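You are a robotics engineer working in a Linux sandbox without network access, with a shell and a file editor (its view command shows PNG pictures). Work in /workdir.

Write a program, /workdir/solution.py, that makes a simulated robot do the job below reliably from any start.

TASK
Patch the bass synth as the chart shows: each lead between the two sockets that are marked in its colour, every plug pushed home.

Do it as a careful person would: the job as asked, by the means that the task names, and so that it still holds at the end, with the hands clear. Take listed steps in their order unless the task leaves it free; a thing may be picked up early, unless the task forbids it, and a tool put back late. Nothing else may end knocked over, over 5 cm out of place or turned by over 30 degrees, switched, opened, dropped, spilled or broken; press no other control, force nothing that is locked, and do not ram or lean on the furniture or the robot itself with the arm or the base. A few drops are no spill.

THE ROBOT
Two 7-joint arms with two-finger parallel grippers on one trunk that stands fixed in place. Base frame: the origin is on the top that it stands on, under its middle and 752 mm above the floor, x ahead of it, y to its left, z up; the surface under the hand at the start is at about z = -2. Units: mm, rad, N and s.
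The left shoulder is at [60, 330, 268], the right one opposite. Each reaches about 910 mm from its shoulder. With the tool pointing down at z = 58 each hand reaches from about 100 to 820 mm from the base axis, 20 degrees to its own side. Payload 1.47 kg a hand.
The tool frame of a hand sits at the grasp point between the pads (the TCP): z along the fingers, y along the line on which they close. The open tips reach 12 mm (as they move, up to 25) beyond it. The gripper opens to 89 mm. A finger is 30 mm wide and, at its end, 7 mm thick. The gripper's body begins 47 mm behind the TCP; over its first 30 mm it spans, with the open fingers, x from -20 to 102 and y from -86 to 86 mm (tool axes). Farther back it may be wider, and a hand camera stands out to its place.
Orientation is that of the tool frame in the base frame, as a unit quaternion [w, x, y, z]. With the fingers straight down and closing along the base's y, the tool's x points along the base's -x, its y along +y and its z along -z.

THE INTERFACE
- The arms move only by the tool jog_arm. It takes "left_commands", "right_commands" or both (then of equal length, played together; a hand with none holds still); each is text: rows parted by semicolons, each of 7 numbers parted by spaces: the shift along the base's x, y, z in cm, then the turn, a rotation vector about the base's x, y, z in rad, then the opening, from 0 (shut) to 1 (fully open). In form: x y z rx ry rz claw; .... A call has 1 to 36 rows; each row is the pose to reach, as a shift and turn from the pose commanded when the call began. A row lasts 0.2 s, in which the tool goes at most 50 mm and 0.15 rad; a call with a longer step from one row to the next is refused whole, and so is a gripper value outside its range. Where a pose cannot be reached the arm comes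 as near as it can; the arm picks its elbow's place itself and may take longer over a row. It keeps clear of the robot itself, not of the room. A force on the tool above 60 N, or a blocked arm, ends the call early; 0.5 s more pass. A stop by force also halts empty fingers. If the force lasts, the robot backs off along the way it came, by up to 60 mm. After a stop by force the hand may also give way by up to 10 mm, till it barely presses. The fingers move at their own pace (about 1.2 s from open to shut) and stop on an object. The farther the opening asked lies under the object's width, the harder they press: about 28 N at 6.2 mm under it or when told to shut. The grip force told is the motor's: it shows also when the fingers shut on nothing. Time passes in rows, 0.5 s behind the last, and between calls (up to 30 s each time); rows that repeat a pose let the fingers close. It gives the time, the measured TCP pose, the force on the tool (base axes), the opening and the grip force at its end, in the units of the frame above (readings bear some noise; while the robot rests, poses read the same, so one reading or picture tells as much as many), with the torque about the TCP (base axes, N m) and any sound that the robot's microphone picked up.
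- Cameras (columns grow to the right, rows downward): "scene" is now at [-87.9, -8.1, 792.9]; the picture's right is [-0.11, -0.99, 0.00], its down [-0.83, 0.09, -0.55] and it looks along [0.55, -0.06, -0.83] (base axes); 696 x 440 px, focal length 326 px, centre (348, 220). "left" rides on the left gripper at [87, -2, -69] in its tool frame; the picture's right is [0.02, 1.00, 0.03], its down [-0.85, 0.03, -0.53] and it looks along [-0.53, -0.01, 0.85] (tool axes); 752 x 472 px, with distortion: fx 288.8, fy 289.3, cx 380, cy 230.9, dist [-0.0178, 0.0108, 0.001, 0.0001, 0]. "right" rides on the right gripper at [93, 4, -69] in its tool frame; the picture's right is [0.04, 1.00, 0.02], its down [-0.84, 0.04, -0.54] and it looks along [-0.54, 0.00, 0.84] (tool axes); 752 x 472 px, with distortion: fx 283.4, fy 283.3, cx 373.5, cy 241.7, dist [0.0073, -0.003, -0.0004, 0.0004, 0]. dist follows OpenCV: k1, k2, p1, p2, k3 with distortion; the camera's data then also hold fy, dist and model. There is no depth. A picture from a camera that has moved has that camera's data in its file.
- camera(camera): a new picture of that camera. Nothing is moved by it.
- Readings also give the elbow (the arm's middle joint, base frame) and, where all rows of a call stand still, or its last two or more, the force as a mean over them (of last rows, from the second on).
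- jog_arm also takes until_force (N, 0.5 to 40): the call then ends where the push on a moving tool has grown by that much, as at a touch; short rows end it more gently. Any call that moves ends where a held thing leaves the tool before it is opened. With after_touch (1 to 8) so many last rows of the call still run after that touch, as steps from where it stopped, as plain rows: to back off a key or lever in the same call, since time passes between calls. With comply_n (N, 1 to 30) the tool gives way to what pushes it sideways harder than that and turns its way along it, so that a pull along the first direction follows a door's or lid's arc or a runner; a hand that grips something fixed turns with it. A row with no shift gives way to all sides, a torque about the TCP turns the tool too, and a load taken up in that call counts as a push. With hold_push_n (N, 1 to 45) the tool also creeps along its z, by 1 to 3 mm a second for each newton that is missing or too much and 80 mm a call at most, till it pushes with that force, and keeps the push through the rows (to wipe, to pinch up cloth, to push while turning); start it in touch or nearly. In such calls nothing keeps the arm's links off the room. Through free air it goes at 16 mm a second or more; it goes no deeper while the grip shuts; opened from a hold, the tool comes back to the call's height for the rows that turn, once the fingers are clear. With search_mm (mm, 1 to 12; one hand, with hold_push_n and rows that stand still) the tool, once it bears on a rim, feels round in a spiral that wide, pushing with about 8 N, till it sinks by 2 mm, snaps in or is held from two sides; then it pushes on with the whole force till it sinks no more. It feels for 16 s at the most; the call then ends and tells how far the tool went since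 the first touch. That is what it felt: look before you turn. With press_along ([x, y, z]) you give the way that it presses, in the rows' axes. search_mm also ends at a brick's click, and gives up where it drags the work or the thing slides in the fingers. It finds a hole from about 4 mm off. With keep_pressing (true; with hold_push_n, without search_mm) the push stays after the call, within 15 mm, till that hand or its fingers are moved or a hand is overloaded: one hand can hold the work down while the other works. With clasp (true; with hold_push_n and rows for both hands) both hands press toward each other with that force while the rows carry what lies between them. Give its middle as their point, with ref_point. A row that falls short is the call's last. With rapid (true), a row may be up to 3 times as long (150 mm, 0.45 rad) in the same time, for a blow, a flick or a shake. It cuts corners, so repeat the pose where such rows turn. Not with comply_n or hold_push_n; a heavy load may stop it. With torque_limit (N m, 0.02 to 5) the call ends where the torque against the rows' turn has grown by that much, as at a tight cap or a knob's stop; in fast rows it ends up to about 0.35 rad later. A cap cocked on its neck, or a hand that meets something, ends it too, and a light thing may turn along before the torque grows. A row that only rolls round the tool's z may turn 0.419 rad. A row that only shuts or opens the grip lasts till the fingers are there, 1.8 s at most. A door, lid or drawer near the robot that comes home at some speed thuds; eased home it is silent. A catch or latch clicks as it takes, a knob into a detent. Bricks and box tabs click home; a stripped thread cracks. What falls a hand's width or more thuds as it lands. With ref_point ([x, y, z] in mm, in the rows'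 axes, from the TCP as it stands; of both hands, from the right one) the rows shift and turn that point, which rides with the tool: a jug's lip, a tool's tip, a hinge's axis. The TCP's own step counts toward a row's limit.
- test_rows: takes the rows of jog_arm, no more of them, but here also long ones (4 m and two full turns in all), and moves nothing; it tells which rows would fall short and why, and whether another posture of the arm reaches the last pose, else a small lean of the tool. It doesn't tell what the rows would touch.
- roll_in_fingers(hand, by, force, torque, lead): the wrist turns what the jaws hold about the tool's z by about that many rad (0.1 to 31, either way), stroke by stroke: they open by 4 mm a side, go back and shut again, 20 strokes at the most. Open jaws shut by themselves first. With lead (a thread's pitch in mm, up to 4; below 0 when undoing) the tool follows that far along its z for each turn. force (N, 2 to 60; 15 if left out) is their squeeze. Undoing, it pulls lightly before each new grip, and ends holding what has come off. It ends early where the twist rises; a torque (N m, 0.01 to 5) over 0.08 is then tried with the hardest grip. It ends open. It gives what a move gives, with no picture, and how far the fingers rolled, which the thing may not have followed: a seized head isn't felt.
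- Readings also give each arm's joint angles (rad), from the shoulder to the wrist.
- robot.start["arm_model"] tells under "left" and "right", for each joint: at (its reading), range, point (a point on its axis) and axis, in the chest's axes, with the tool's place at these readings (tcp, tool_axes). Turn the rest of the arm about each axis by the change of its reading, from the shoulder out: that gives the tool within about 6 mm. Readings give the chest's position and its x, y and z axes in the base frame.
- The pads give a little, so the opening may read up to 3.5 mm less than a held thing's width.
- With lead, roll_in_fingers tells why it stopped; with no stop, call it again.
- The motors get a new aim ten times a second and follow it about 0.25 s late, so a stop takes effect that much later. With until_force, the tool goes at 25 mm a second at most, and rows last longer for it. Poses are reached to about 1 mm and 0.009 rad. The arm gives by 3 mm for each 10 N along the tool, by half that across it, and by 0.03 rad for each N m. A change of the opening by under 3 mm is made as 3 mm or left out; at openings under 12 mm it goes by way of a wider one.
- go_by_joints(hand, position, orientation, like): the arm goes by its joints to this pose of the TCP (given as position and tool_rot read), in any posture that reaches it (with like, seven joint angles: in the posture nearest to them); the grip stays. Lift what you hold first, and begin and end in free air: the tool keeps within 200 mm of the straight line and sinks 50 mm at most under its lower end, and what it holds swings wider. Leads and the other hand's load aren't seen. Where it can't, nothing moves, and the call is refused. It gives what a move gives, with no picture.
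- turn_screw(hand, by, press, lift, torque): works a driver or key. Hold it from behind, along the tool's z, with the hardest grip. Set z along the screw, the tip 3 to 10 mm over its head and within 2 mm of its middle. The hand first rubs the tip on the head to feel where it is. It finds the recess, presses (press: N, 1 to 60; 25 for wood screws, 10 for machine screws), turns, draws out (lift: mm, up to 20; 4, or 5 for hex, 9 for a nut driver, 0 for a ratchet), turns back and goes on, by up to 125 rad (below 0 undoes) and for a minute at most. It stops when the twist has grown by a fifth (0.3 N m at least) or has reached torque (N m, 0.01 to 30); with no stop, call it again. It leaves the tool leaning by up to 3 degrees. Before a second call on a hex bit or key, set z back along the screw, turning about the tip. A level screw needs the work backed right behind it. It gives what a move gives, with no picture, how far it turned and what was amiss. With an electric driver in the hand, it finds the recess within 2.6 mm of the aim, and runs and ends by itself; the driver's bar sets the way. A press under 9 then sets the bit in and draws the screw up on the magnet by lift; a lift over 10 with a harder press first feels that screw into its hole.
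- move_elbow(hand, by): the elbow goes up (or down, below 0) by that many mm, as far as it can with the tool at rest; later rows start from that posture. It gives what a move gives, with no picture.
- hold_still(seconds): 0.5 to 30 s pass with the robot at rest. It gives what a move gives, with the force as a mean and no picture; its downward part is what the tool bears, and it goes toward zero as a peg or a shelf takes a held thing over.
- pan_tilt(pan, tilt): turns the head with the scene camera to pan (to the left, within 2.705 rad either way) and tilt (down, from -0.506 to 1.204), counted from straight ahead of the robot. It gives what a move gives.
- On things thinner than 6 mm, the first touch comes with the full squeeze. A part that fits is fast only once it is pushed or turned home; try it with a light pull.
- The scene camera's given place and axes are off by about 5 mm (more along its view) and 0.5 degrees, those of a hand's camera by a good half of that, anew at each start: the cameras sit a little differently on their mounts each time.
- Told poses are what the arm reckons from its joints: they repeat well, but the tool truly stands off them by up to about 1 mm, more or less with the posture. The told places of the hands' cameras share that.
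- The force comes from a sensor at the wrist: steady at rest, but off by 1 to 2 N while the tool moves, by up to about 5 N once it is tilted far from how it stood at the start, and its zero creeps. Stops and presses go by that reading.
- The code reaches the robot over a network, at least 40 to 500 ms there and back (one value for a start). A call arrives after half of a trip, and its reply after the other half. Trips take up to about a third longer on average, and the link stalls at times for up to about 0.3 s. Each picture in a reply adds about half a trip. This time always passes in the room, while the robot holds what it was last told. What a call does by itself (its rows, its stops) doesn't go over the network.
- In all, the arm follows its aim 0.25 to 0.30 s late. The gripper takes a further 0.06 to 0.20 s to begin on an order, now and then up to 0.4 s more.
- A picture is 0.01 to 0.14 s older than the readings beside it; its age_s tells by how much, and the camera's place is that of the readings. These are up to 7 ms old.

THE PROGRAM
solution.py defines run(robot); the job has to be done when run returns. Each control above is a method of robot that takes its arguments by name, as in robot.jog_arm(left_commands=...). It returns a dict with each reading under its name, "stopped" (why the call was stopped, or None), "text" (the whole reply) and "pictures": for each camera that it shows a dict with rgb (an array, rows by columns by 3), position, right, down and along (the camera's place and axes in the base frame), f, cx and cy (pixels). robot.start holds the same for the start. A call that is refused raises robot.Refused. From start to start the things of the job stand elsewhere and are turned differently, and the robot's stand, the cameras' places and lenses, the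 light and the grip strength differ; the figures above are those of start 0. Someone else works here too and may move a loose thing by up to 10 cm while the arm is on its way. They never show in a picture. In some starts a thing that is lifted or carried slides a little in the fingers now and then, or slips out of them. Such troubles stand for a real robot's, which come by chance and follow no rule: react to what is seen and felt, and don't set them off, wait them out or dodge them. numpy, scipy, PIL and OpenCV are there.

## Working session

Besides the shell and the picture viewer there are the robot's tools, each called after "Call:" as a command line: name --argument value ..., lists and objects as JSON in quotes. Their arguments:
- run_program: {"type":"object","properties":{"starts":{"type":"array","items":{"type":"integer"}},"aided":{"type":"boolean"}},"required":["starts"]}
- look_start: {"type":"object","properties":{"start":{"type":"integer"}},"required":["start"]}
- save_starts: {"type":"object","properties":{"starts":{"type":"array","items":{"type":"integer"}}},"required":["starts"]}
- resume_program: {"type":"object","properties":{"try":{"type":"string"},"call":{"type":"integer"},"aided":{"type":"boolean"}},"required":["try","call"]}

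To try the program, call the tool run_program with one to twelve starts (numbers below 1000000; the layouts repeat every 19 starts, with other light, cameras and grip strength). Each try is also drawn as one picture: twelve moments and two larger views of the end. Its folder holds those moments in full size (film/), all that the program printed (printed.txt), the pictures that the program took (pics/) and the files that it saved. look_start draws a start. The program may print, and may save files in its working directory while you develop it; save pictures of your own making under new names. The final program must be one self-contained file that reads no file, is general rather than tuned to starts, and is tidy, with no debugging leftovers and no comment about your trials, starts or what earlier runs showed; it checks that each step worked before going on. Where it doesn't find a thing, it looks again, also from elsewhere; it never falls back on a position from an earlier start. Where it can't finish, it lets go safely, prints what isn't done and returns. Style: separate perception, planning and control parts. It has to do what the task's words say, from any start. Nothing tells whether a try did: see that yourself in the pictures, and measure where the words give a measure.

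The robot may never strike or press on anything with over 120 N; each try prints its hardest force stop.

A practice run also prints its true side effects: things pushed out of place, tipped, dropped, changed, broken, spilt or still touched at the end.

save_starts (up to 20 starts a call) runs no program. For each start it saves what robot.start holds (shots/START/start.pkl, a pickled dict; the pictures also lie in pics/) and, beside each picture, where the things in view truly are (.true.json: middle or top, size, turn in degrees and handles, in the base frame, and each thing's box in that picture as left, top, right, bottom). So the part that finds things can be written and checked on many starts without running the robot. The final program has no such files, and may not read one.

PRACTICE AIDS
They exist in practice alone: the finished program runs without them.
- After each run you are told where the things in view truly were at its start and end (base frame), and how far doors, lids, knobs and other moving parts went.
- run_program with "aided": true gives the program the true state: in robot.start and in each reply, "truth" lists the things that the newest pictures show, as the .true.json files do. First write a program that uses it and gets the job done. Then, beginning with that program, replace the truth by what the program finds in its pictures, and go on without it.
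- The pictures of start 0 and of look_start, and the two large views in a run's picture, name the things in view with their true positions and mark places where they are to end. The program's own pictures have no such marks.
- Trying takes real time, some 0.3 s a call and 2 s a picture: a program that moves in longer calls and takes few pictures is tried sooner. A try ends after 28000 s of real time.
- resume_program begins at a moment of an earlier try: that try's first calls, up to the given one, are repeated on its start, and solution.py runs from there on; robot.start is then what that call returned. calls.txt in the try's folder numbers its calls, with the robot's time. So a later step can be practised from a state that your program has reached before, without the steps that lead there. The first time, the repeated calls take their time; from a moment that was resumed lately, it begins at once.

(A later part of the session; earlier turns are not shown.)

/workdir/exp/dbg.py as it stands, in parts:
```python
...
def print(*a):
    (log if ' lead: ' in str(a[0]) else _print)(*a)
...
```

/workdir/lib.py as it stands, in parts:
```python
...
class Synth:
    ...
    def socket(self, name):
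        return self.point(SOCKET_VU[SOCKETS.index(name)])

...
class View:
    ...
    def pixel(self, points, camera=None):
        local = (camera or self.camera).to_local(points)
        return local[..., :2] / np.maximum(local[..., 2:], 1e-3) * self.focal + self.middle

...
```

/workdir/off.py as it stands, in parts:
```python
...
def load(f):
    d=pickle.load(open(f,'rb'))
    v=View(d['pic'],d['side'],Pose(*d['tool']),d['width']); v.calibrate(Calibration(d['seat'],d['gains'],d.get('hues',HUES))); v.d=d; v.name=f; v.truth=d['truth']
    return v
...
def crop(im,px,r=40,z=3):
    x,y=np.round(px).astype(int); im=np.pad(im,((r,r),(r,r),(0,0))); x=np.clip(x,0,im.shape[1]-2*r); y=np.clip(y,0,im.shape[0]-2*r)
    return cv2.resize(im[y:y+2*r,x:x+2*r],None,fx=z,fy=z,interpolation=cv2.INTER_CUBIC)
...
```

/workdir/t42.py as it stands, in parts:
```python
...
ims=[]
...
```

View /workdir/v/t.jpg

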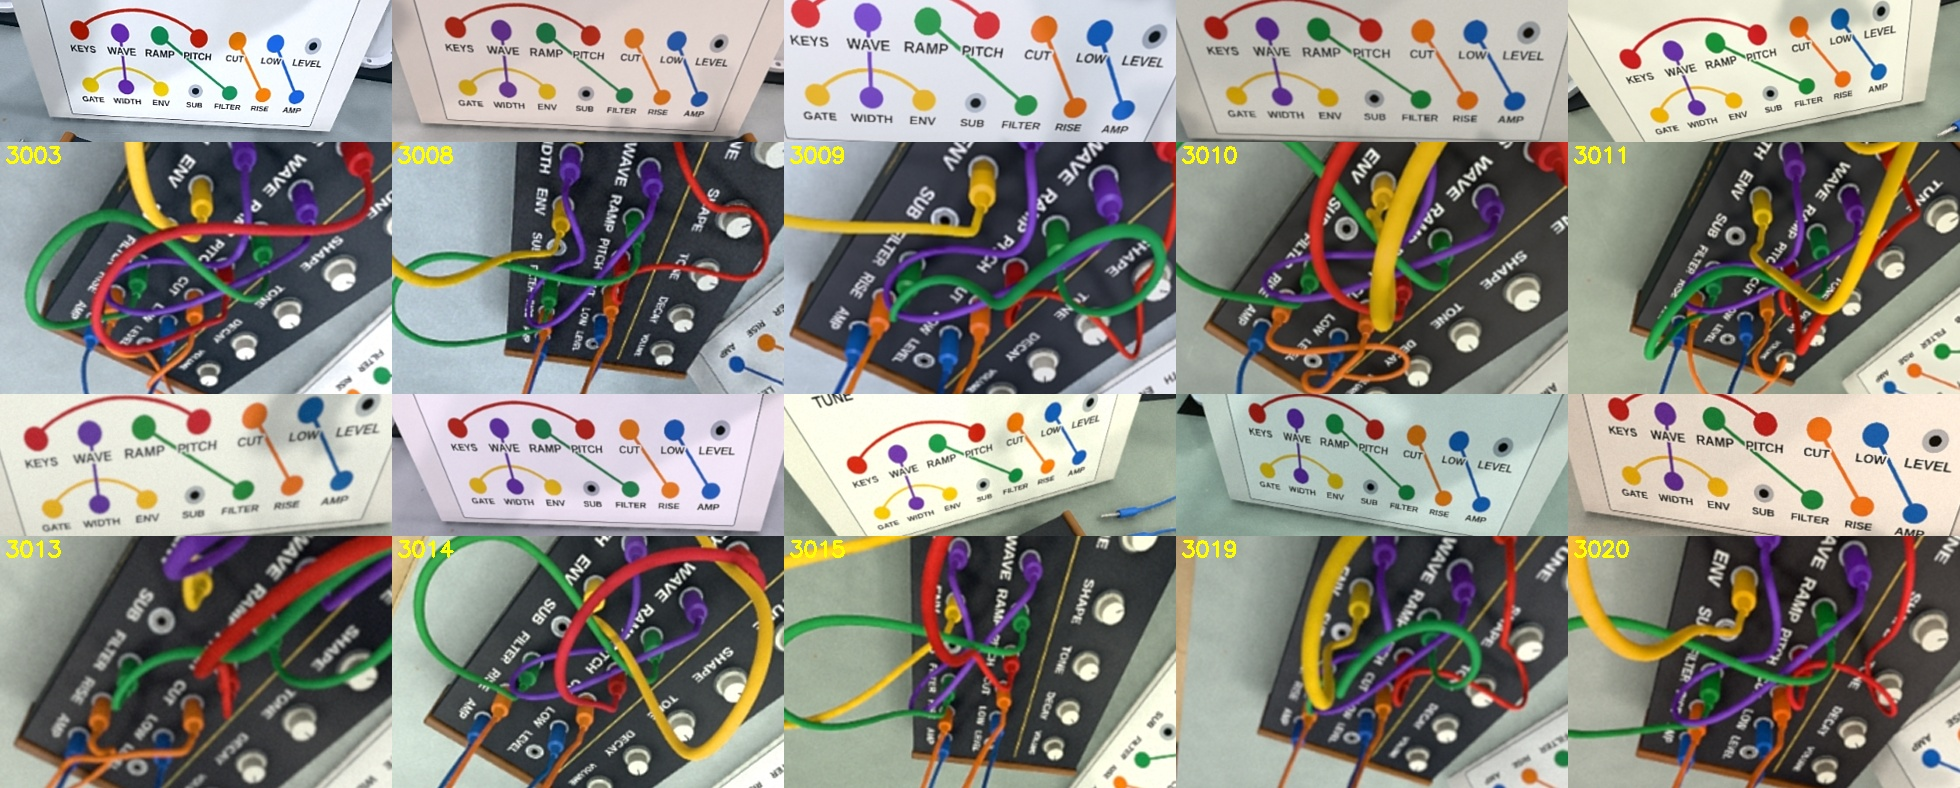

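```bash
cd /workdir && sed -e '/^    v=max(vs/,$d' t42.py > t43.py && cat >> t43.py <<'E'
    ims.append(np.hstack([crop(v.rgb,v.pixel(end.socket((1,1))+10*Z),35,4) for v in vs]))
cv2.imwrite('v/t.jpg',np.vstack(ims)[...,::-1])
E
python3 t43.py runs/026_start3010 runs/026_start3011 >/dev/null; cat > st.py <<'E'
import sys
for d in sys.argv[1:]:
    L=[l.split() for l in open(d+'/calls.txt')]; c=[int(l[0]) for l in L if l[-1]=='camera']
    print(d[-4:],[(a,b-a) for a,b in zip(c,c[1:]) if b-a>30])
E
python3 st.py runs/026_*
```

```text
3003 [(681, 33)]
3008 []
3009 []
3010 [(286, 40)]
3011 []
3013 [(337, 33)]
3014 []
3015 [(67, 45), (208, 34), (341, 102)]
3019 [(381, 35)]
3020 [(562, 36)]
```

View /workdir/v/t.jpg

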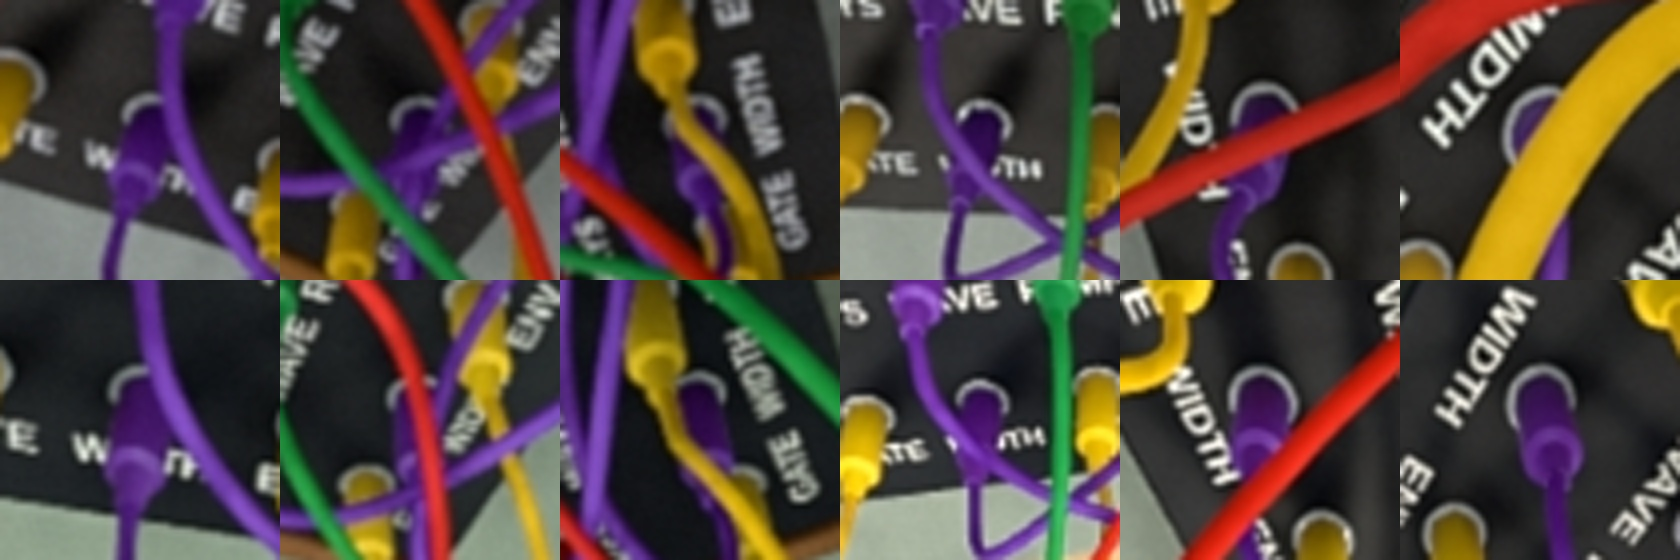

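Call:
run_program --starts '[3002,3004,3005,3006,3007,3012,3016,3017,3018,3034]'

```text
start 3002: the program ran to its end; ended at 1500 s after 728 calls; force stops 0; side effects: none; picture: runs/027_start3002/film.png
truly, at the start (base frame, mm): red patch lead middle [561.0, -459.0, 4.0]; red jack plug middle [467.0, -547.0, 5.0], turned -56.0 degrees; red jack plug middle [444.0, -513.0, 5.0], turned -56.0 degrees; yellow patch lead middle [577.0, -352.0, 3.0]; yellow jack plug middle [456.0, -304.0, 5.0], turned -127.0 degrees; yellow jack plug middle [482.0, -268.0, 5.0], turned -130.0 degrees; green patch lead middle [522.0, -392.0, 2.0]; green jack plug middle [396.0, -422.0, 5.0], turned -88.0 degrees; green jack plug middle [394.0, -382.0, 5.0], turned -87.0 degrees; blue patch lead middle [364.0, 285.0, 1.0]; blue jack plug middle [399.0, 161.0, 5.0], turned 4.0 degrees; blue jack plug middle [356.0, 158.0, 5.0], turned 1.0 degrees; orange patch lead middle [444.0, 286.0, 1.0]; orange jack plug middle [473.0, 160.0, 5.0], turned 1.0 degrees; orange jack plug middle [430.0, 159.0, 5.0], turned -2.0 degrees; purple patch lead middle [578.0, 285.0, 1.0]
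truly, at the end (base frame, mm): red patch lead middle [453.0, -105.0, 101.0]; red jack plug middle [500.0, -66.0, 65.0], turned -28.0 degrees; red jack plug middle [496.0, -185.0, 65.0], turned 9.0 degrees; yellow patch lead middle [590.0, -135.0, 181.0]; yellow jack plug middle [553.0, -187.0, 65.0], turned 37.0 degrees; yellow jack plug middle [556.0, -108.0, 65.0], turned -57.0 degrees; green patch lead middle [495.0, -37.0, 83.0]; green jack plug middle [559.0, -28.0, 65.0], turned -48.0 degrees; green jack plug middle [498.0, -106.0, 65.0], turned 8.0 degrees; blue patch lead middle [546.0, 39.0, 190.0]; blue jack plug middle [502.0, 14.0, 65.0], turned -49.0 degrees; blue jack plug middle [561.0, 51.0, 65.0], turned -90.0 degrees; orange patch lead middle [549.0, -6.0, 189.0]; orange jack plug middle [501.0, -26.0, 65.0], turned -46.0 degrees; orange jack plug middle [560.0, 12.0, 65.0], turned -83.0 degrees; purple patch lead middle [544.0, -88.0, 133.0]
All leads are patched.

start 3004: the program ran to its end; ended at 1530 s after 791 calls; force stops 0; side effects: none; picture: runs/027_start3004/film.png
truly, at the start (base frame, mm): red patch lead middle [632.0, -335.0, -2.0]; red jack plug middle [507.0, -357.0, 2.0], turned -92.0 degrees; red jack plug middle [508.0, -315.0, 2.0], turned -94.0 degrees; yellow patch lead middle [579.0, -130.0, 6.0]; yellow jack plug middle [463.0, -183.0, 2.0], turned -76.0 degrees; yellow jack plug middle [454.0, -145.0, 2.0], turned -76.0 degrees; green patch lead middle [547.0, -247.0, -2.0]; green jack plug middle [425.0, -286.0, 2.0], turned -84.0 degrees; green jack plug middle [421.0, -244.0, 2.0], turned -86.0 degrees; blue patch lead middle [355.0, 400.0, -2.0]; blue jack plug middle [379.0,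 275.0, 2.0], turned -1.0 degrees; blue jack plug middle [337.0, 275.0, 2.0], turned -4.0 degrees; orange patch lead middle [428.0, 443.0, -2.0]; orange jack plug middle [451.0, 318.0, 2.0], turned -2.0 degrees; orange jack plug middle [409.0, 319.0, 2.0], turned -3.0 degrees; purple patch lead middle [596.0, 445.0, -2.0]
truly, at the end (base frame, mm): red patch lead middle [591.0, 11.0, 172.0]; red jack plug middle [559.0, -56.0, 58.0], turned 34.0 degrees; red jack plug middle [551.0, 57.0, 58.0], turned -41.0 degrees; yellow patch lead middle [651.0, 0.0, 169.0]; yellow jack plug middle [613.0, -52.0, 58.0], turned 42.0 degrees; yellow jack plug middle [608.0, 23.0, 58.0], turned -41.0 degrees; green patch lead middle [623.0, 49.0, 165.0]; green jack plug middle [554.0, 19.0, 58.0], turned 41.0 degrees; green jack plug middle [603.0, 98.0, 58.0], turned -70.0 degrees; blue patch lead middle [594.0, 152.0, 180.0]; blue jack plug middle [546.0, 132.0, 58.0], turned -50.0 degrees; blue jack plug middle [598.0, 173.0, 58.0], turned -80.0 degrees; orange patch lead middle [595.0, 118.0, 180.0]; orange jack plug middle [549.0, 94.0, 58.0], turned -41.0 degrees; orange jack plug middle [601.0, 135.0, 58.0], turned -80.0 degrees; purple patch lead middle [604.0, 39.0, 129.0]
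All leads are patched.

start 3005: the program ran to its end; ended at 1803 s after 761 calls; force stops 0; side effects: none; picture: runs/027_start3005/film.png
truly, at the start (base frame, mm): red patch lead middle [535.0, -410.0, 3.0]; red jack plug middle [431.0, -489.0, 6.0], turned -64.0 degrees; red jack plug middle [413.0, -452.0, 6.0], turned -66.0 degrees; yellow patch lead middle [538.0, -265.0, 5.0]; yellow jack plug middle [411.0, -293.0, 6.0], turned -91.0 degrees; yellow jack plug middle [411.0, -251.0, 6.0], turned -92.0 degrees; green patch lead middle [538.0, -315.0, 3.0]; green jack plug middle [429.0, -385.0, 6.0], turned -68.0 degrees; green jack plug middle [414.0, -348.0, 6.0], turned -68.0 degrees; blue patch lead middle [376.0, 340.0, 4.0]; blue jack plug middle [365.0, 211.0, 6.0], turned -16.0 degrees; blue jack plug middle [325.0, 222.0, 6.0], turned -17.0 degrees; orange patch lead middle [410.0, 335.0, 4.0]; orange jack plug middle [450.0, 211.0, 6.0], turned 6.0 degrees; orange jack plug middle [410.0, 207.0, 6.0], turned 6.0 degrees; purple patch lead middle [535.0, 353.0, 3.0]
truly, at the end (base frame, mm): red patch lead middle [545.0, -107.0, 176.0]; red jack plug middle [519.0, -24.0, 67.0], turned -46.0 degrees; red jack plug middle [519.0, -146.0, 67.0], turned 19.0 degrees; yellow patch lead middle [595.0, -132.0, 185.0]; yellow jack plug middle [578.0, -65.0, 67.0], turned -57.0 degrees; yellow jack plug middle [578.0, -146.0, 67.0], turned 34.0 degrees; green patch lead middle [578.0, -63.0, 170.0]; green jack plug middle [519.0, -65.0, 67.0], turned -6.0 degrees; green jack plug middle [578.0, 17.0, 67.0], turned -36.0 degrees; blue patch lead middle [557.0, 99.0, 190.0]; blue jack plug middle [578.0, 98.0, 67.0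], turned -91.0 degrees; blue jack plug middle [519.0, 57.0, 68.0], turned -40.0 degrees; orange patch lead middle [572.0, 36.0, 191.0]; orange jack plug middle [519.0, 17.0, 67.0], turned -27.0 degrees; orange jack plug middle [578.0, 57.0, 67.0], turned -92.0 degrees; purple patch lead middle [574.0, -89.0, 188.0]
All leads are patched.

start 3006: the program ran to its end; ended at 1656 s after 736 calls; force stops 0; side effects: none; picture: runs/027_start3006/film.png
truly, at the start (base frame, mm): red patch lead middle [549.0, -273.0, -4.0]; red jack plug middle [435.0, -338.0, 0.0], turned -72.0 degrees; red jack plug middle [422.0, -299.0, 0.0], turned -73.0 degrees; yellow patch lead middle [539.0, -126.0, -4.0]; yellow jack plug middle [409.0, -143.0, 0.0], turned -94.0 degrees; yellow jack plug middle [412.0, -102.0, 0.0], turned -95.0 degrees; green patch lead middle [592.0, -179.0, -1.0]; green jack plug middle [468.0, -223.0, 0.0], turned -82.0 degrees; green jack plug middle [463.0, -183.0, 0.0], turned -83.0 degrees; blue patch lead middle [390.0, 464.0, -4.0]; blue jack plug middle [393.0, 333.0, 0.0], turned -10.0 degrees; blue jack plug middle [352.0, 340.0, 0.0], turned -11.0 degrees; orange patch lead middle [446.0, 495.0, -2.0]; orange jack plug middle [473.0, 367.0, 0.0], turned 0.0 degrees; orange jack plug middle [432.0, 366.0, 0.0], turned 0.0 degrees; purple patch lead middle [522.0, 482.0, -3.0]
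truly, at the end (base frame, mm): red patch lead middle [420.0, 38.0, 97.0]; red jack plug middle [474.0, 90.0, 63.0], turned -42.0 degrees; red jack plug middle [463.0, -35.0, 63.0], turned 8.0 degrees; yellow patch lead middle [582.0, 5.0, 167.0]; yellow jack plug middle [523.0, -41.0, 63.0], turned 18.0 degrees; yellow jack plug middle [531.0, 42.0, 63.0], turned -33.0 degrees; green patch lead middle [556.0, 75.0, 164.0]; green jack plug middle [471.0, 48.0, 63.0], turned 33.0 degrees; green jack plug middle [538.0, 126.0, 63.0], turned -40.0 degrees; blue patch lead middle [498.0, 230.0, 174.0]; blue jack plug middle [546.0, 209.0, 63.0], turned -83.0 degrees; blue jack plug middle [482.0, 173.0, 63.0], turned -35.0 degrees; orange patch lead middle [484.0, 194.0, 104.0]; orange jack plug middle [542.0, 167.0, 63.0], turned -98.0 degrees; orange jack plug middle [478.0, 131.0, 63.0], turned -25.0 degrees; purple patch lead middle [517.0, 62.0, 117.0]
All leads are patched.

start 3007: the program ran to its end; ended at 1623 s after 769 calls; force stops 0; side effects: none; picture: runs/027_start3007/film.png
truly, at the start (base frame, mm): red patch lead middle [554.0, -383.0, 4.0]; red jack plug middle [450.0, -460.0, 6.0], turned -62.0 degrees; red jack plug middle [431.0, -425.0, 6.0], turned -62.0 degrees; yellow patch lead middle [557.0, -276.0, 2.0]; yellow jack plug middle [426.0, -280.0, 6.0], turned -101.0 degrees; yellow jack plug middle [433.0, -239.0, 6.0], turned -102.0 degrees; green patch lead middle [555.0, -336.0, 5.0]; green jack plug middle [429.0, -373.0, 6.0], turned -86.0 degrees; green jack plug middle [426.0, -332.0, 6.0], turned -86.0 degrees; blue patch lead middle [322.0, 317.0, 2.0]; blue jack plug middle [374.0, 195.0, 6.0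], turned 5.0 degrees; blue jack plug middle [330.0, 192.0, 6.0], turned 2.0 degrees; orange patch lead middle [404.0, 356.0, 2.0]; orange jack plug middle [443.0, 231.0, 6.0], turned 5.0 degrees; orange jack plug middle [401.0, 226.0, 6.0], turned 4.0 degrees; purple patch lead middle [456.0, 313.0, 7.0]
truly, at the end (base frame, mm): red patch lead middle [475.0, -85.0, 104.0]; red jack plug middle [519.0, -31.0, 69.0], turned -10.0 degrees; red jack plug middle [523.0, -156.0, 69.0], turned 28.0 degrees; yellow patch lead middle [604.0, -134.0, 188.0]; yellow jack plug middle [580.0, -71.0, 69.0], turned -54.0 degrees; yellow jack plug middle [583.0, -154.0, 69.0], turned 43.0 degrees; green patch lead middle [511.0, -4.0, 87.0]; green jack plug middle [578.0, 12.0, 69.0], turned -75.0 degrees; green jack plug middle [520.0, -73.0, 69.0], turned -12.0 degrees; blue patch lead middle [574.0, 82.0, 191.0]; blue jack plug middle [516.0, 52.0, 69.0], turned -44.0 degrees; blue jack plug middle [575.0, 95.0, 69.0], turned -109.0 degrees; orange patch lead middle [566.0, 35.0, 194.0]; orange jack plug middle [517.0, 10.0, 69.0], turned -42.0 degrees; orange jack plug middle [576.0, 54.0, 69.0], turned -86.0 degrees; purple patch lead middle [567.0, -105.0, 194.0]
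All leads are patched.

start 3012: the program ran to its end; ended at 3658 s after 2399 calls; force stops 0; side effects: synth orange lead a on the floor; synth orange lead b on the floor; picture: runs/027_start3012/film.png
truly, at the start (base frame, mm): red patch lead middle [503.0, -422.0, -5.0]; red jack plug middle [375.0, -448.0, -1.0], turned -90.0 degrees; red jack plug middle [375.0, -405.0, -1.0], turned -93.0 degrees; yellow patch lead middle [555.0, -246.0, -5.0]; yellow jack plug middle [426.0, -267.0, -1.0], turned -92.0 degrees; yellow jack plug middle [427.0, -224.0, -1.0], turned -95.0 degrees; green patch lead middle [541.0, -304.0, -3.0]; green jack plug middle [416.0, -343.0, -1.0], turned -84.0 degrees; green jack plug middle [412.0, -303.0, -1.0], turned -84.0 degrees; blue patch lead middle [340.0, 411.0, -4.0]; blue jack plug middle [330.0, 282.0, -1.0], turned -15.0 degrees; blue jack plug middle [287.0, 292.0, -1.0], turned -19.0 degrees; orange patch lead middle [388.0, 380.0, -3.0]; orange jack plug middle [426.0, 255.0, -1.0], turned 6.0 degrees; orange jack plug middle [385.0, 251.0, -1.0], turned 6.0 degrees; purple patch lead middle [517.0, 382.0, -5.0]
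truly, at the end (base frame, mm): red patch lead middle [474.0, -57.0, 99.0]; red jack plug middle [508.0, -4.0, 62.0], turned -36.0 degrees; red jack plug middle [531.0, -126.0, 61.0], turned 3.0 degrees; yellow patch lead middle [602.0, -93.0, 182.0]; yellow jack plug middle [575.0, -33.0, 61.0], turned -48.0 degrees; yellow jack plug middle [590.0, -115.0, 62.0], turned 43.0 degrees; green patch lead middle [496.0, 22.0, 80.0]; green jack plug middle [560.0, 48.0, 61.0], turned -66.0 degrees; green jack plug middle [516.0, -44.0, 61.0], turned -9.0 degrees; blue patch lead middle [478.0, 112.0, 94.0]; blue jack plug middle [544.0, 129.0, 61.0], turned -57.0 degrees; blue jack plug middle [493.0, 77.0, 61.0], turned -44.0 degrees; orange jack plug middle [901.0, -327.0, -749.0], turned 78.0 degrees; purple patch lead middle [567.0, -69.0, 186.0]; purple jack plug middle [523.0, -85.0, 61.0], turned -36.0 degrees; purple jack plug middle [582.0, -74.0, 61.0], turned -79.0 degrees
orange lead: no plug shows that a hand can take
orange lead: no plug shows that a hand can take
orange lead: no plug shows that a hand can take
orange lead: no plug shows that a hand can take
orange lead: no plug shows that a hand can take
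orange lead: no plug shows that a hand can take
orange lead: no plug shows that a hand can take
orange lead: no plug shows that a hand can take
orange lead: no plug shows that a hand can take
orange lead: no plug shows that a hand can take
orange lead: no plug shows that a hand can take
orange lead: no plug shows that a hand can take
orange lead: no plug shows that a hand can take
orange lead: no plug shows that a hand can take
orange lead: no plug shows that a hand can take
orange lead: no plug shows that a hand can take
orange lead: no plug shows that a hand can take
orange lead: no plug shows that a hand can take
orange lead: no plug shows that a hand can take
orange lead: no plug shows that a hand can take
orange lead: no plug shows that a hand can take
orange lead: no plug shows that a hand can take
orange lead: no plug shows that a hand can take
orange lead: no plug shows that a hand can take
orange lead: no plug shows that a hand can take
orange lead: no plug shows that a hand can take
orange lead: no plug shows that a hand can take
orange lead: no plug shows that a hand can take
orange lead: no plug shows that a hand can take
orange lead: no plug shows that a hand can take
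orange lead: no plug shows that a hand can take
orange lead: no plug shows that a hand can take
orange lead: no plug shows that a hand can take
orange lead: no plug shows that a hand can take
orange lead: no plug shows that a hand can take
orange lead: no plug shows that a hand can take
Not patched: orange.

start 3016: the program ran to its end; ended at 1596 s after 727 calls; force stops 0; side effects: none; picture: runs/027_start3016/film.png
truly, at the start (base frame, mm): red patch lead middle [455.0, -397.0, 2.0]; red jack plug middle [329.0, -369.0, 6.0], turned -114.0 degrees; red jack plug middle [346.0, -331.0, 6.0], turned -116.0 degrees; yellow patch lead middle [577.0, -183.0, 4.0]; yellow jack plug middle [451.0, -208.0, 6.0], turned -91.0 degrees; yellow jack plug middle [452.0, -167.0, 6.0], turned -92.0 degrees; green patch lead middle [487.0, -165.0, 2.0]; green jack plug middle [363.0, -198.0, 6.0], turned -87.0 degrees; green jack plug middle [361.0, -156.0, 6.0], turned -88.0 degrees; blue patch lead middle [368.0, 459.0, 2.0]; blue jack plug middle [380.0, 331.0, 6.0], turned -7.0 degrees; blue jack plug middle [339.0, 336.0, 6.0], turned -8.0 degrees; orange patch lead middle [437.0, 436.0, 3.0]; orange jack plug middle [461.0, 310.0, 6.0], turned -1.0 degrees; orange jack plug middle [420.0, 311.0, 6.0], turned -2.0 degrees; purple patch lead middle [570.0, 447.0, 2.0]
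truly, at the end (base frame, mm): red patch lead middle [542.0, 22.0, 175.0]; red jack plug middle [496.0, -39.0, 63.0], turned 37.0 degrees; red jack plug middle [507.0, 75.0, 63.0], turned -51.0 degrees; yellow patch lead middle [590.0, -3.0, 180.0]; yellow jack plug middle [551.0, -44.0, 63.0], turned 17.0 degrees; yellow jack plug middle [558.0, 32.0, 63.0], turned -43.0 degrees; green patch lead middle [509.0, 71.0, 99.0]; green jack plug middle [565.0, 107.0, 63.0], turned -55.0 degrees; green jack plug middle [503.0, 37.0, 63.0], turned 47.0 degrees; blue patch lead middle [564.0, 165.0, 185.0]; blue jack plug middle [514.0, 151.0, 63.0], turned -51.0 degrees; blue jack plug middle [572.0, 183.0, 63.0], turned -82.0 degrees; orange patch lead middle [560.0, 131.0, 185.0]; orange jack plug middle [510.0, 113.0, 63.0], turned -34.0 degrees; orange jack plug middle [569.0, 145.0, 63.0], turned -89.0 degrees; purple patch lead middle [548.0, 53.0, 139.0]
All leads are patched.

start 3017: the program ran to its end; ended at 1509 s after 775 calls; force stops 0; side effects: none; picture: runs/027_start3017/film.png
truly, at the start (base frame, mm): red patch lead middle [538.0, -371.0, -2.0]; red jack plug middle [434.0, -445.0, 0.0], turned -68.0 degrees; red jack plug middle [418.0, -407.0, 0.0], turned -68.0 degrees; yellow patch lead middle [512.0, -244.0, -4.0]; yellow jack plug middle [386.0, -259.0, 0.0], turned -95.0 degrees; yellow jack plug middle [389.0, -218.0, 0.0], turned -97.0 degrees; green patch lead middle [553.0, -308.0, -2.0]; green jack plug middle [434.0, -354.0, 0.0], turned -81.0 degrees; green jack plug middle [428.0, -314.0, 0.0], turned -81.0 degrees; blue patch lead middle [301.0, 295.0, -4.0]; blue jack plug middle [361.0, 182.0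, 0.0], turned 16.0 degrees; blue jack plug middle [320.0, 170.0, 0.0], turned 14.0 degrees; orange patch lead middle [398.0, 362.0, -4.0]; orange jack plug middle [435.0, 240.0, 0.0], turned 5.0 degrees; orange jack plug middle [393.0, 236.0, 0.0], turned 3.0 degrees; purple patch lead middle [549.0, 352.0, -4.0]
truly, at the end (base frame, mm): red patch lead middle [554.0, -78.0, 167.0]; red jack plug middle [530.0, -1.0, 56.0], turned -42.0 degrees; red jack plug middle [537.0, -114.0, 56.0], turned 25.0 degrees; yellow patch lead middle [620.0, -94.0, 168.0]; yellow jack plug middle [587.0, -35.0, 56.0], turned -49.0 degrees; yellow jack plug middle [592.0, -110.0, 56.0], turned 61.0 degrees; green patch lead middle [563.0, -38.0, 162.0]; green jack plug middle [582.0, 40.0, 56.0], turned -72.0 degrees; green jack plug middle [532.0, -39.0, 56.0], turned 21.0 degrees; blue patch lead middle [562.0, 105.0, 179.0]; blue jack plug middle [525.0, 73.0, 56.0], turned -39.0 degrees; blue jack plug middle [577.0, 114.0, 56.0], turned -85.0 degrees; orange patch lead middle [573.0, 60.0, 178.0]; orange jack plug middle [528.0, 36.0, 56.0], turned -40.0 degrees; orange jack plug middle [579.0, 77.0, 56.0], turned -83.0 degrees; purple patch lead middle [581.0, -67.0, 177.0]
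All leads are patched.

start 3018: the program ran to its end; ended at 1634 s after 746 calls; force stops 0; side effects: none; picture: runs/027_start3018/film.png
truly, at the start (base frame, mm): red patch lead middle [420.0, -547.0, -6.0]; red jack plug middle [294.0, -571.0, -3.0], turned -91.0 degrees; red jack plug middle [295.0, -529.0, -3.0], turned -93.0 degrees; yellow patch lead middle [467.0, -369.0, -6.0]; yellow jack plug middle [343.0, -400.0, -3.0], turned -88.0 degrees; yellow jack plug middle [341.0, -358.0, -3.0], turned -90.0 degrees; green patch lead middle [439.0, -452.0, -6.0]; green jack plug middle [315.0, -485.0, -3.0], turned -87.0 degrees; green jack plug middle [313.0, -444.0, -3.0], turned -89.0 degrees; blue patch lead middle [377.0, 262.0, -6.0]; blue jack plug middle [402.0, 137.0, -3.0], turned 0.0 degrees; blue jack plug middle [361.0, 137.0, -3.0], turned -2.0 degrees; orange patch lead middle [479.0, 218.0, -7.0]; orange jack plug middle [477.0, 90.0, -3.0], turned -13.0 degrees; orange jack plug middle [436.0, 99.0, -3.0], turned -15.0 degrees; purple patch lead middle [548.0, 255.0, -4.0]
truly, at the end (base frame, mm): red patch lead middle [563.0, -214.0, 136.0]; red jack plug middle [494.0, -260.0, 54.0], turned -11.0 degrees; red jack plug middle [504.0, -147.0, 54.0], turned -50.0 degrees; yellow patch lead middle [581.0, -279.0, 133.0]; yellow jack plug middle [556.0, -190.0, 54.0], turned -62.0 degrees; yellow jack plug middle [549.0, -265.0, 54.0], turned 12.0 degrees; green patch lead middle [583.0, -195.0, 125.0]; green jack plug middle [501.0, -185.0, 54.0], turned -14.0 degrees; green jack plug middle [563.0, -114.0, 54.0], turned -77.0 degrees; blue patch lead middle [557.0, -53.0, 177.0]; blue jack plug middle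 [511.0, -71.0, 54.0], turned -53.0 degrees; blue jack plug middle [570.0, -38.0, 54.0], turned -83.0 degrees; orange patch lead middle [551.0, -87.0, 178.0]; orange jack plug middle [508.0, -109.0, 54.0], turned -50.0 degrees; orange jack plug middle [566.0, -76.0, 54.0], turned -86.0 degrees; purple patch lead middle [546.0, -167.0, 95.0]
All leads are patched.

start 3034: the program ran to its end; ended at 1737 s after 837 calls; force stops 0; side effects: none; picture: runs/027_start3034/film.png
truly, at the start (base frame, mm): red patch lead middle [534.0, -420.0, 3.0]; red jack plug middle [424.0, -484.0, 6.0], turned -72.0 degrees; red jack plug middle [411.0, -445.0, 6.0], turned -73.0 degrees; yellow patch lead middle [626.0, -308.0, 4.0]; yellow jack plug middle [502.0, -307.0, 7.0], turned -114.0 degrees; yellow jack plug middle [509.0, -247.0, 6.0], turned -115.0 degrees; green patch lead middle [530.0, -316.0, 4.0]; green jack plug middle [404.0, -333.0, 6.0], turned -92.0 degrees; green jack plug middle [406.0, -293.0, 6.0], turned -93.0 degrees; blue patch lead middle [347.0, 316.0, 3.0]; blue jack plug middle [387.0, 195.0, 6.0], turned 6.0 degrees; blue jack plug middle [346.0, 191.0, 6.0], turned 5.0 degrees; orange patch lead middle [415.0, 324.0, 3.0]; orange jack plug middle [455.0, 203.0, 6.0], turned 6.0 degrees; orange jack plug middle [414.0, 198.0, 6.0], turned 5.0 degrees; purple patch lead middle [490.0, 336.0, 4.0]
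truly, at the end (base frame, mm): red patch lead middle [563.0, -77.0, 171.0]; red jack plug middle [514.0, -11.0, 62.0], turned -25.0 degrees; red jack plug middle [553.0, -116.0, 62.0], turned 31.0 degrees; yellow patch lead middle [623.0, -34.0, 173.0]; yellow jack plug middle [604.0, -96.0, 62.0], turned 50.0 degrees; yellow jack plug middle [578.0, -27.0, 62.0], turned -25.0 degrees; green patch lead middle [575.0, -16.0, 175.0]; green jack plug middle [527.0, -46.0, 62.0], turned 24.0 degrees; green jack plug middle [551.0, 43.0, 62.0], turned -21.0 degrees; blue patch lead middle [519.0, 95.0, 185.0]; blue jack plug middle [488.0, 58.0, 62.0], turned -44.0 degrees; blue jack plug middle [525.0, 112.0, 62.0], turned -76.0 degrees; orange patch lead middle [537.0, 60.0, 184.0]; orange jack plug middle [501.0, 23.0, 62.0], turned -20.0 degrees; orange jack plug middle [538.0, 77.0, 62.0], turned -65.0 degrees; purple patch lead middle [583.0, -40.0, 177.0]
All leads are patched.
```

```bash
cd /workdir && d=runs/027_start3012; ls $d/pics/*.png | sed 's/.*\///; s/.png//' | sort -n | head -90 | tr '\n' ' '; ls $d/film; cp solution.py lib_027.py
```

```text
000_left 000_right 000_scene 004_left 007_left 009_left 013_left 015_left 018_left 020_left 022_left 029_right 031_right 034_right 036_right 038_right 042_right 044_right 051_right 074_left 076_left 078_left 082_left 084_left 085_right 089_left 133_left 160_right 183_right 203_left 205_left 210_left 227_right 229_right 231_right 234_right 236_right 237_left 241_right 258_right 280_left 310_left 331_right 333_right 338_right 356_left 358_left 360_left 363_left 366_left 367_right 371_left 388_left 410_right 426_right 445_right 447_right 449_right 451_right 453_right 455_right 461_right 481_right 483_right 485_right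 488_right 490_right 492_right 495_right 497_right 499_right 501_right 506_left 508_left 511_left 513_left 515_left 517_left 521_left 523_left 525_left 527_left 530_right 532_right 534_right 536_right 538_right 540_right 543_right 545_right 00_0s.png
01_80s.png
02_163s.png
03_318s.png
04_661s.png
05_914s.png
06_1271s.png
07_1566s.png
08_2145s.png
09_2922s.png
10_3243s.png
11_3658s.png
```

View /workdir/runs/027_start3012/film.png

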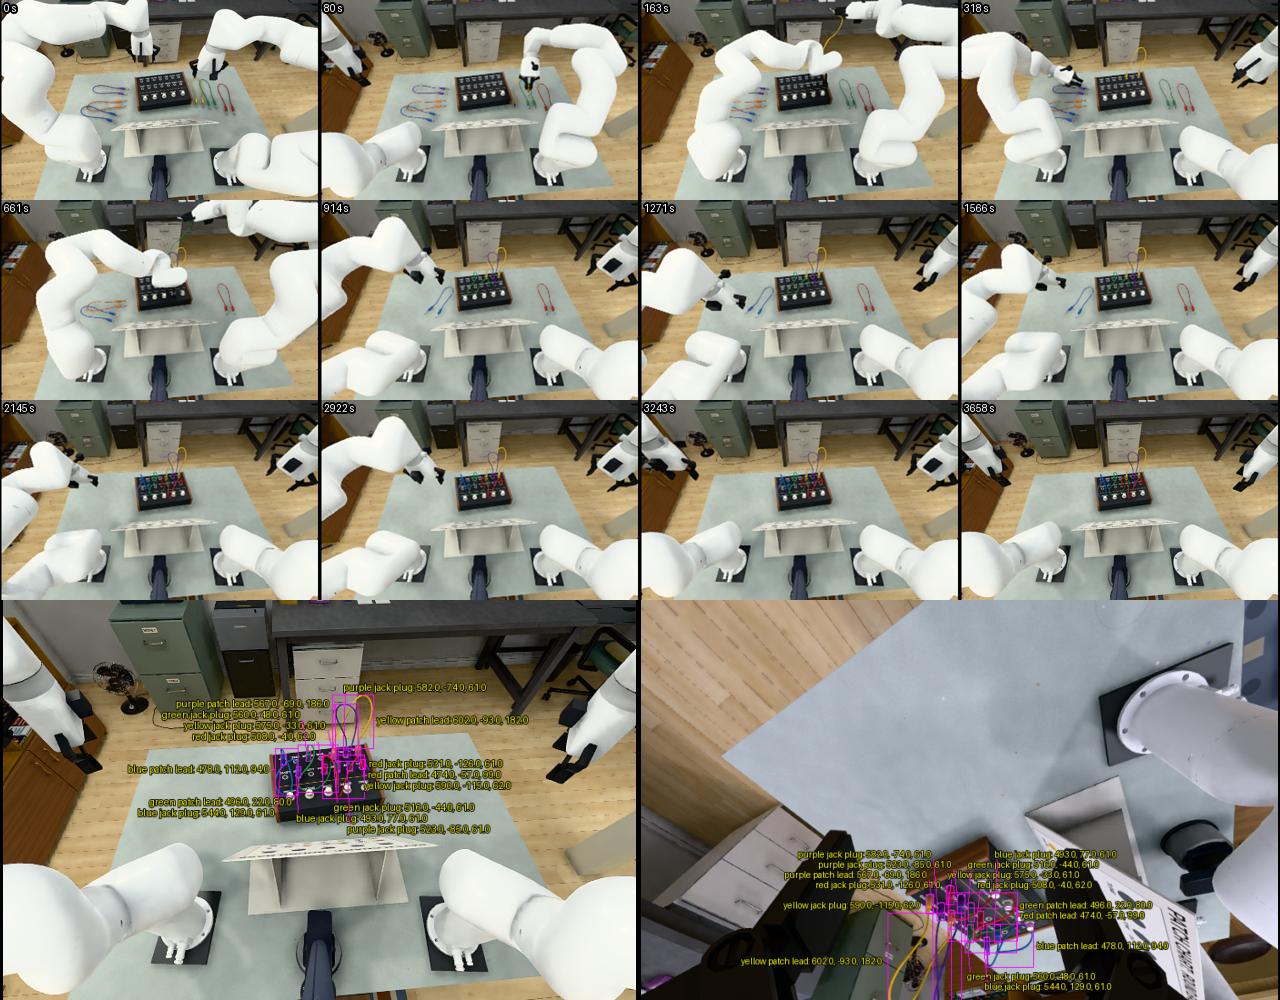

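```bash
cd /workdir && d=runs/027_start3012; awk '$2>765 && $2<925' $d/calls.txt | tr '\n' ';'; for n in 445 447 449 451 453 455 461 481 483; do python3 -c "
import json;j=json.load(open('$d/pics/${n}_right.json'));print($n,j['position'],j['along'])"; done; python3 - <<'E'
import cv2,numpy as np
d='/workdir/runs/027_start3012/pics/'
ims=[cv2.resize(cv2.imread(d+f'{n}_right.png'),None,fx=.8,fy=.8) for n in (445,449,453,455,461,481)]
cv2.imwrite('/workdir/v/t.jpg',np.vstack([np.hstack(ims[:3]),np.hstack(ims[3:])]))
E
```

```text
404 765.3 s go_by_joints;405 765.3 s camera;406 768.3 s go_by_joints;407 768.3 s camera;408 770.4 s go_by_joints;409 770.5 s camera;410 776.8 s jog_arm;411 778.9 s go_by_joints;412 780.8 s go_by_joints;413 784.6 s jog_arm;414 784.6 s camera;415 785.9 s jog_arm;416 787.3 s jog_arm;417 790.9 s jog_arm;418 791.6 s jog_arm;419 792.8 s jog_arm;420 798.3 s jog_arm;421 811.8 s jog_arm;422 824.5 s jog_arm;423 834.0 s jog_arm;424 843.0 s jog_arm;425 849.1 s jog_arm;426 850.1 s jog_arm;427 853.1 s jog_arm;428 856.5 s jog_arm;429 858.2 s jog_arm;430 860.0 s go_by_joints;431 861.6 s go_by_joints;432 863.3 s go_by_joints;433 863.3 s camera;434 864.6 s go_by_joints;435 864.7 s camera;436 866.8 s go_by_joints;437 866.8 s camera;438 868.2 s go_by_joints;439 868.3 s camera;440 869.8 s go_by_joints;441 869.9 s camera;442 871.2 s go_by_joints;443 871.3 s camera;444 873.4 s go_by_joints;445 875.0 s go_by_joints;446 875.1 s camera;447 876.3 s go_by_joints;448 876.4 s camera;449 878.3 s go_by_joints;450 878.4 s camera;451 880.4 s go_by_joints;452 880.5 s camera;453 887.6 s go_by_joints;454 889.1 s go_by_joints;455 891.6 s jog_arm;456 896.0 s go_by_joints;457 896.0 s camera;458 897.3 s go_by_joints;459 897.3 s camera;460 904.0 s go_by_joints;461 905.4 s go_by_joints;462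 905.4 s camera;463 906.8 s go_by_joints;464 906.8 s camera;465 908.9 s go_by_joints;466 909.0 s camera;467 910.7 s go_by_joints;468 910.8 s camera;469 914.1 s go_by_joints;470 915.8 s go_by_joints;471 915.8 s camera;472 917.3 s go_by_joints;473 917.4 s camera;474 919.3 s go_by_joints;475 919.4 s camera;476 920.8 s go_by_joints;477 920.9 s camera;478 922.8 s go_by_joints;445 [532.3, -349.5, 325.3] [-0.2667, -0.0553, -0.9622]
447 [472.7, -260.2, 325.6] [-0.2664, -0.0586, -0.962]
449 [396.7, -375.9, 323.6] [-0.4314, -0.0571, -0.9003]
451 [336.6, -286.0, 323.5] [-0.4314, -0.0586, -0.9002]
453 [503.4, -113.6, 425.2] [-0.2677, -0.061, -0.9616]
455 [447.3, -23.1, 365.0] [-0.2682, -0.0611, -0.9614]
461 [380.3, 309.9, 165.3] [0.0661, -0.087, -0.9941]
481 [533.0, -349.0, 325.3] [-0.2694, -0.0582, -0.9612]
483 [472.7, -259.1, 324.6] [-0.2686, -0.058, -0.9615]
```

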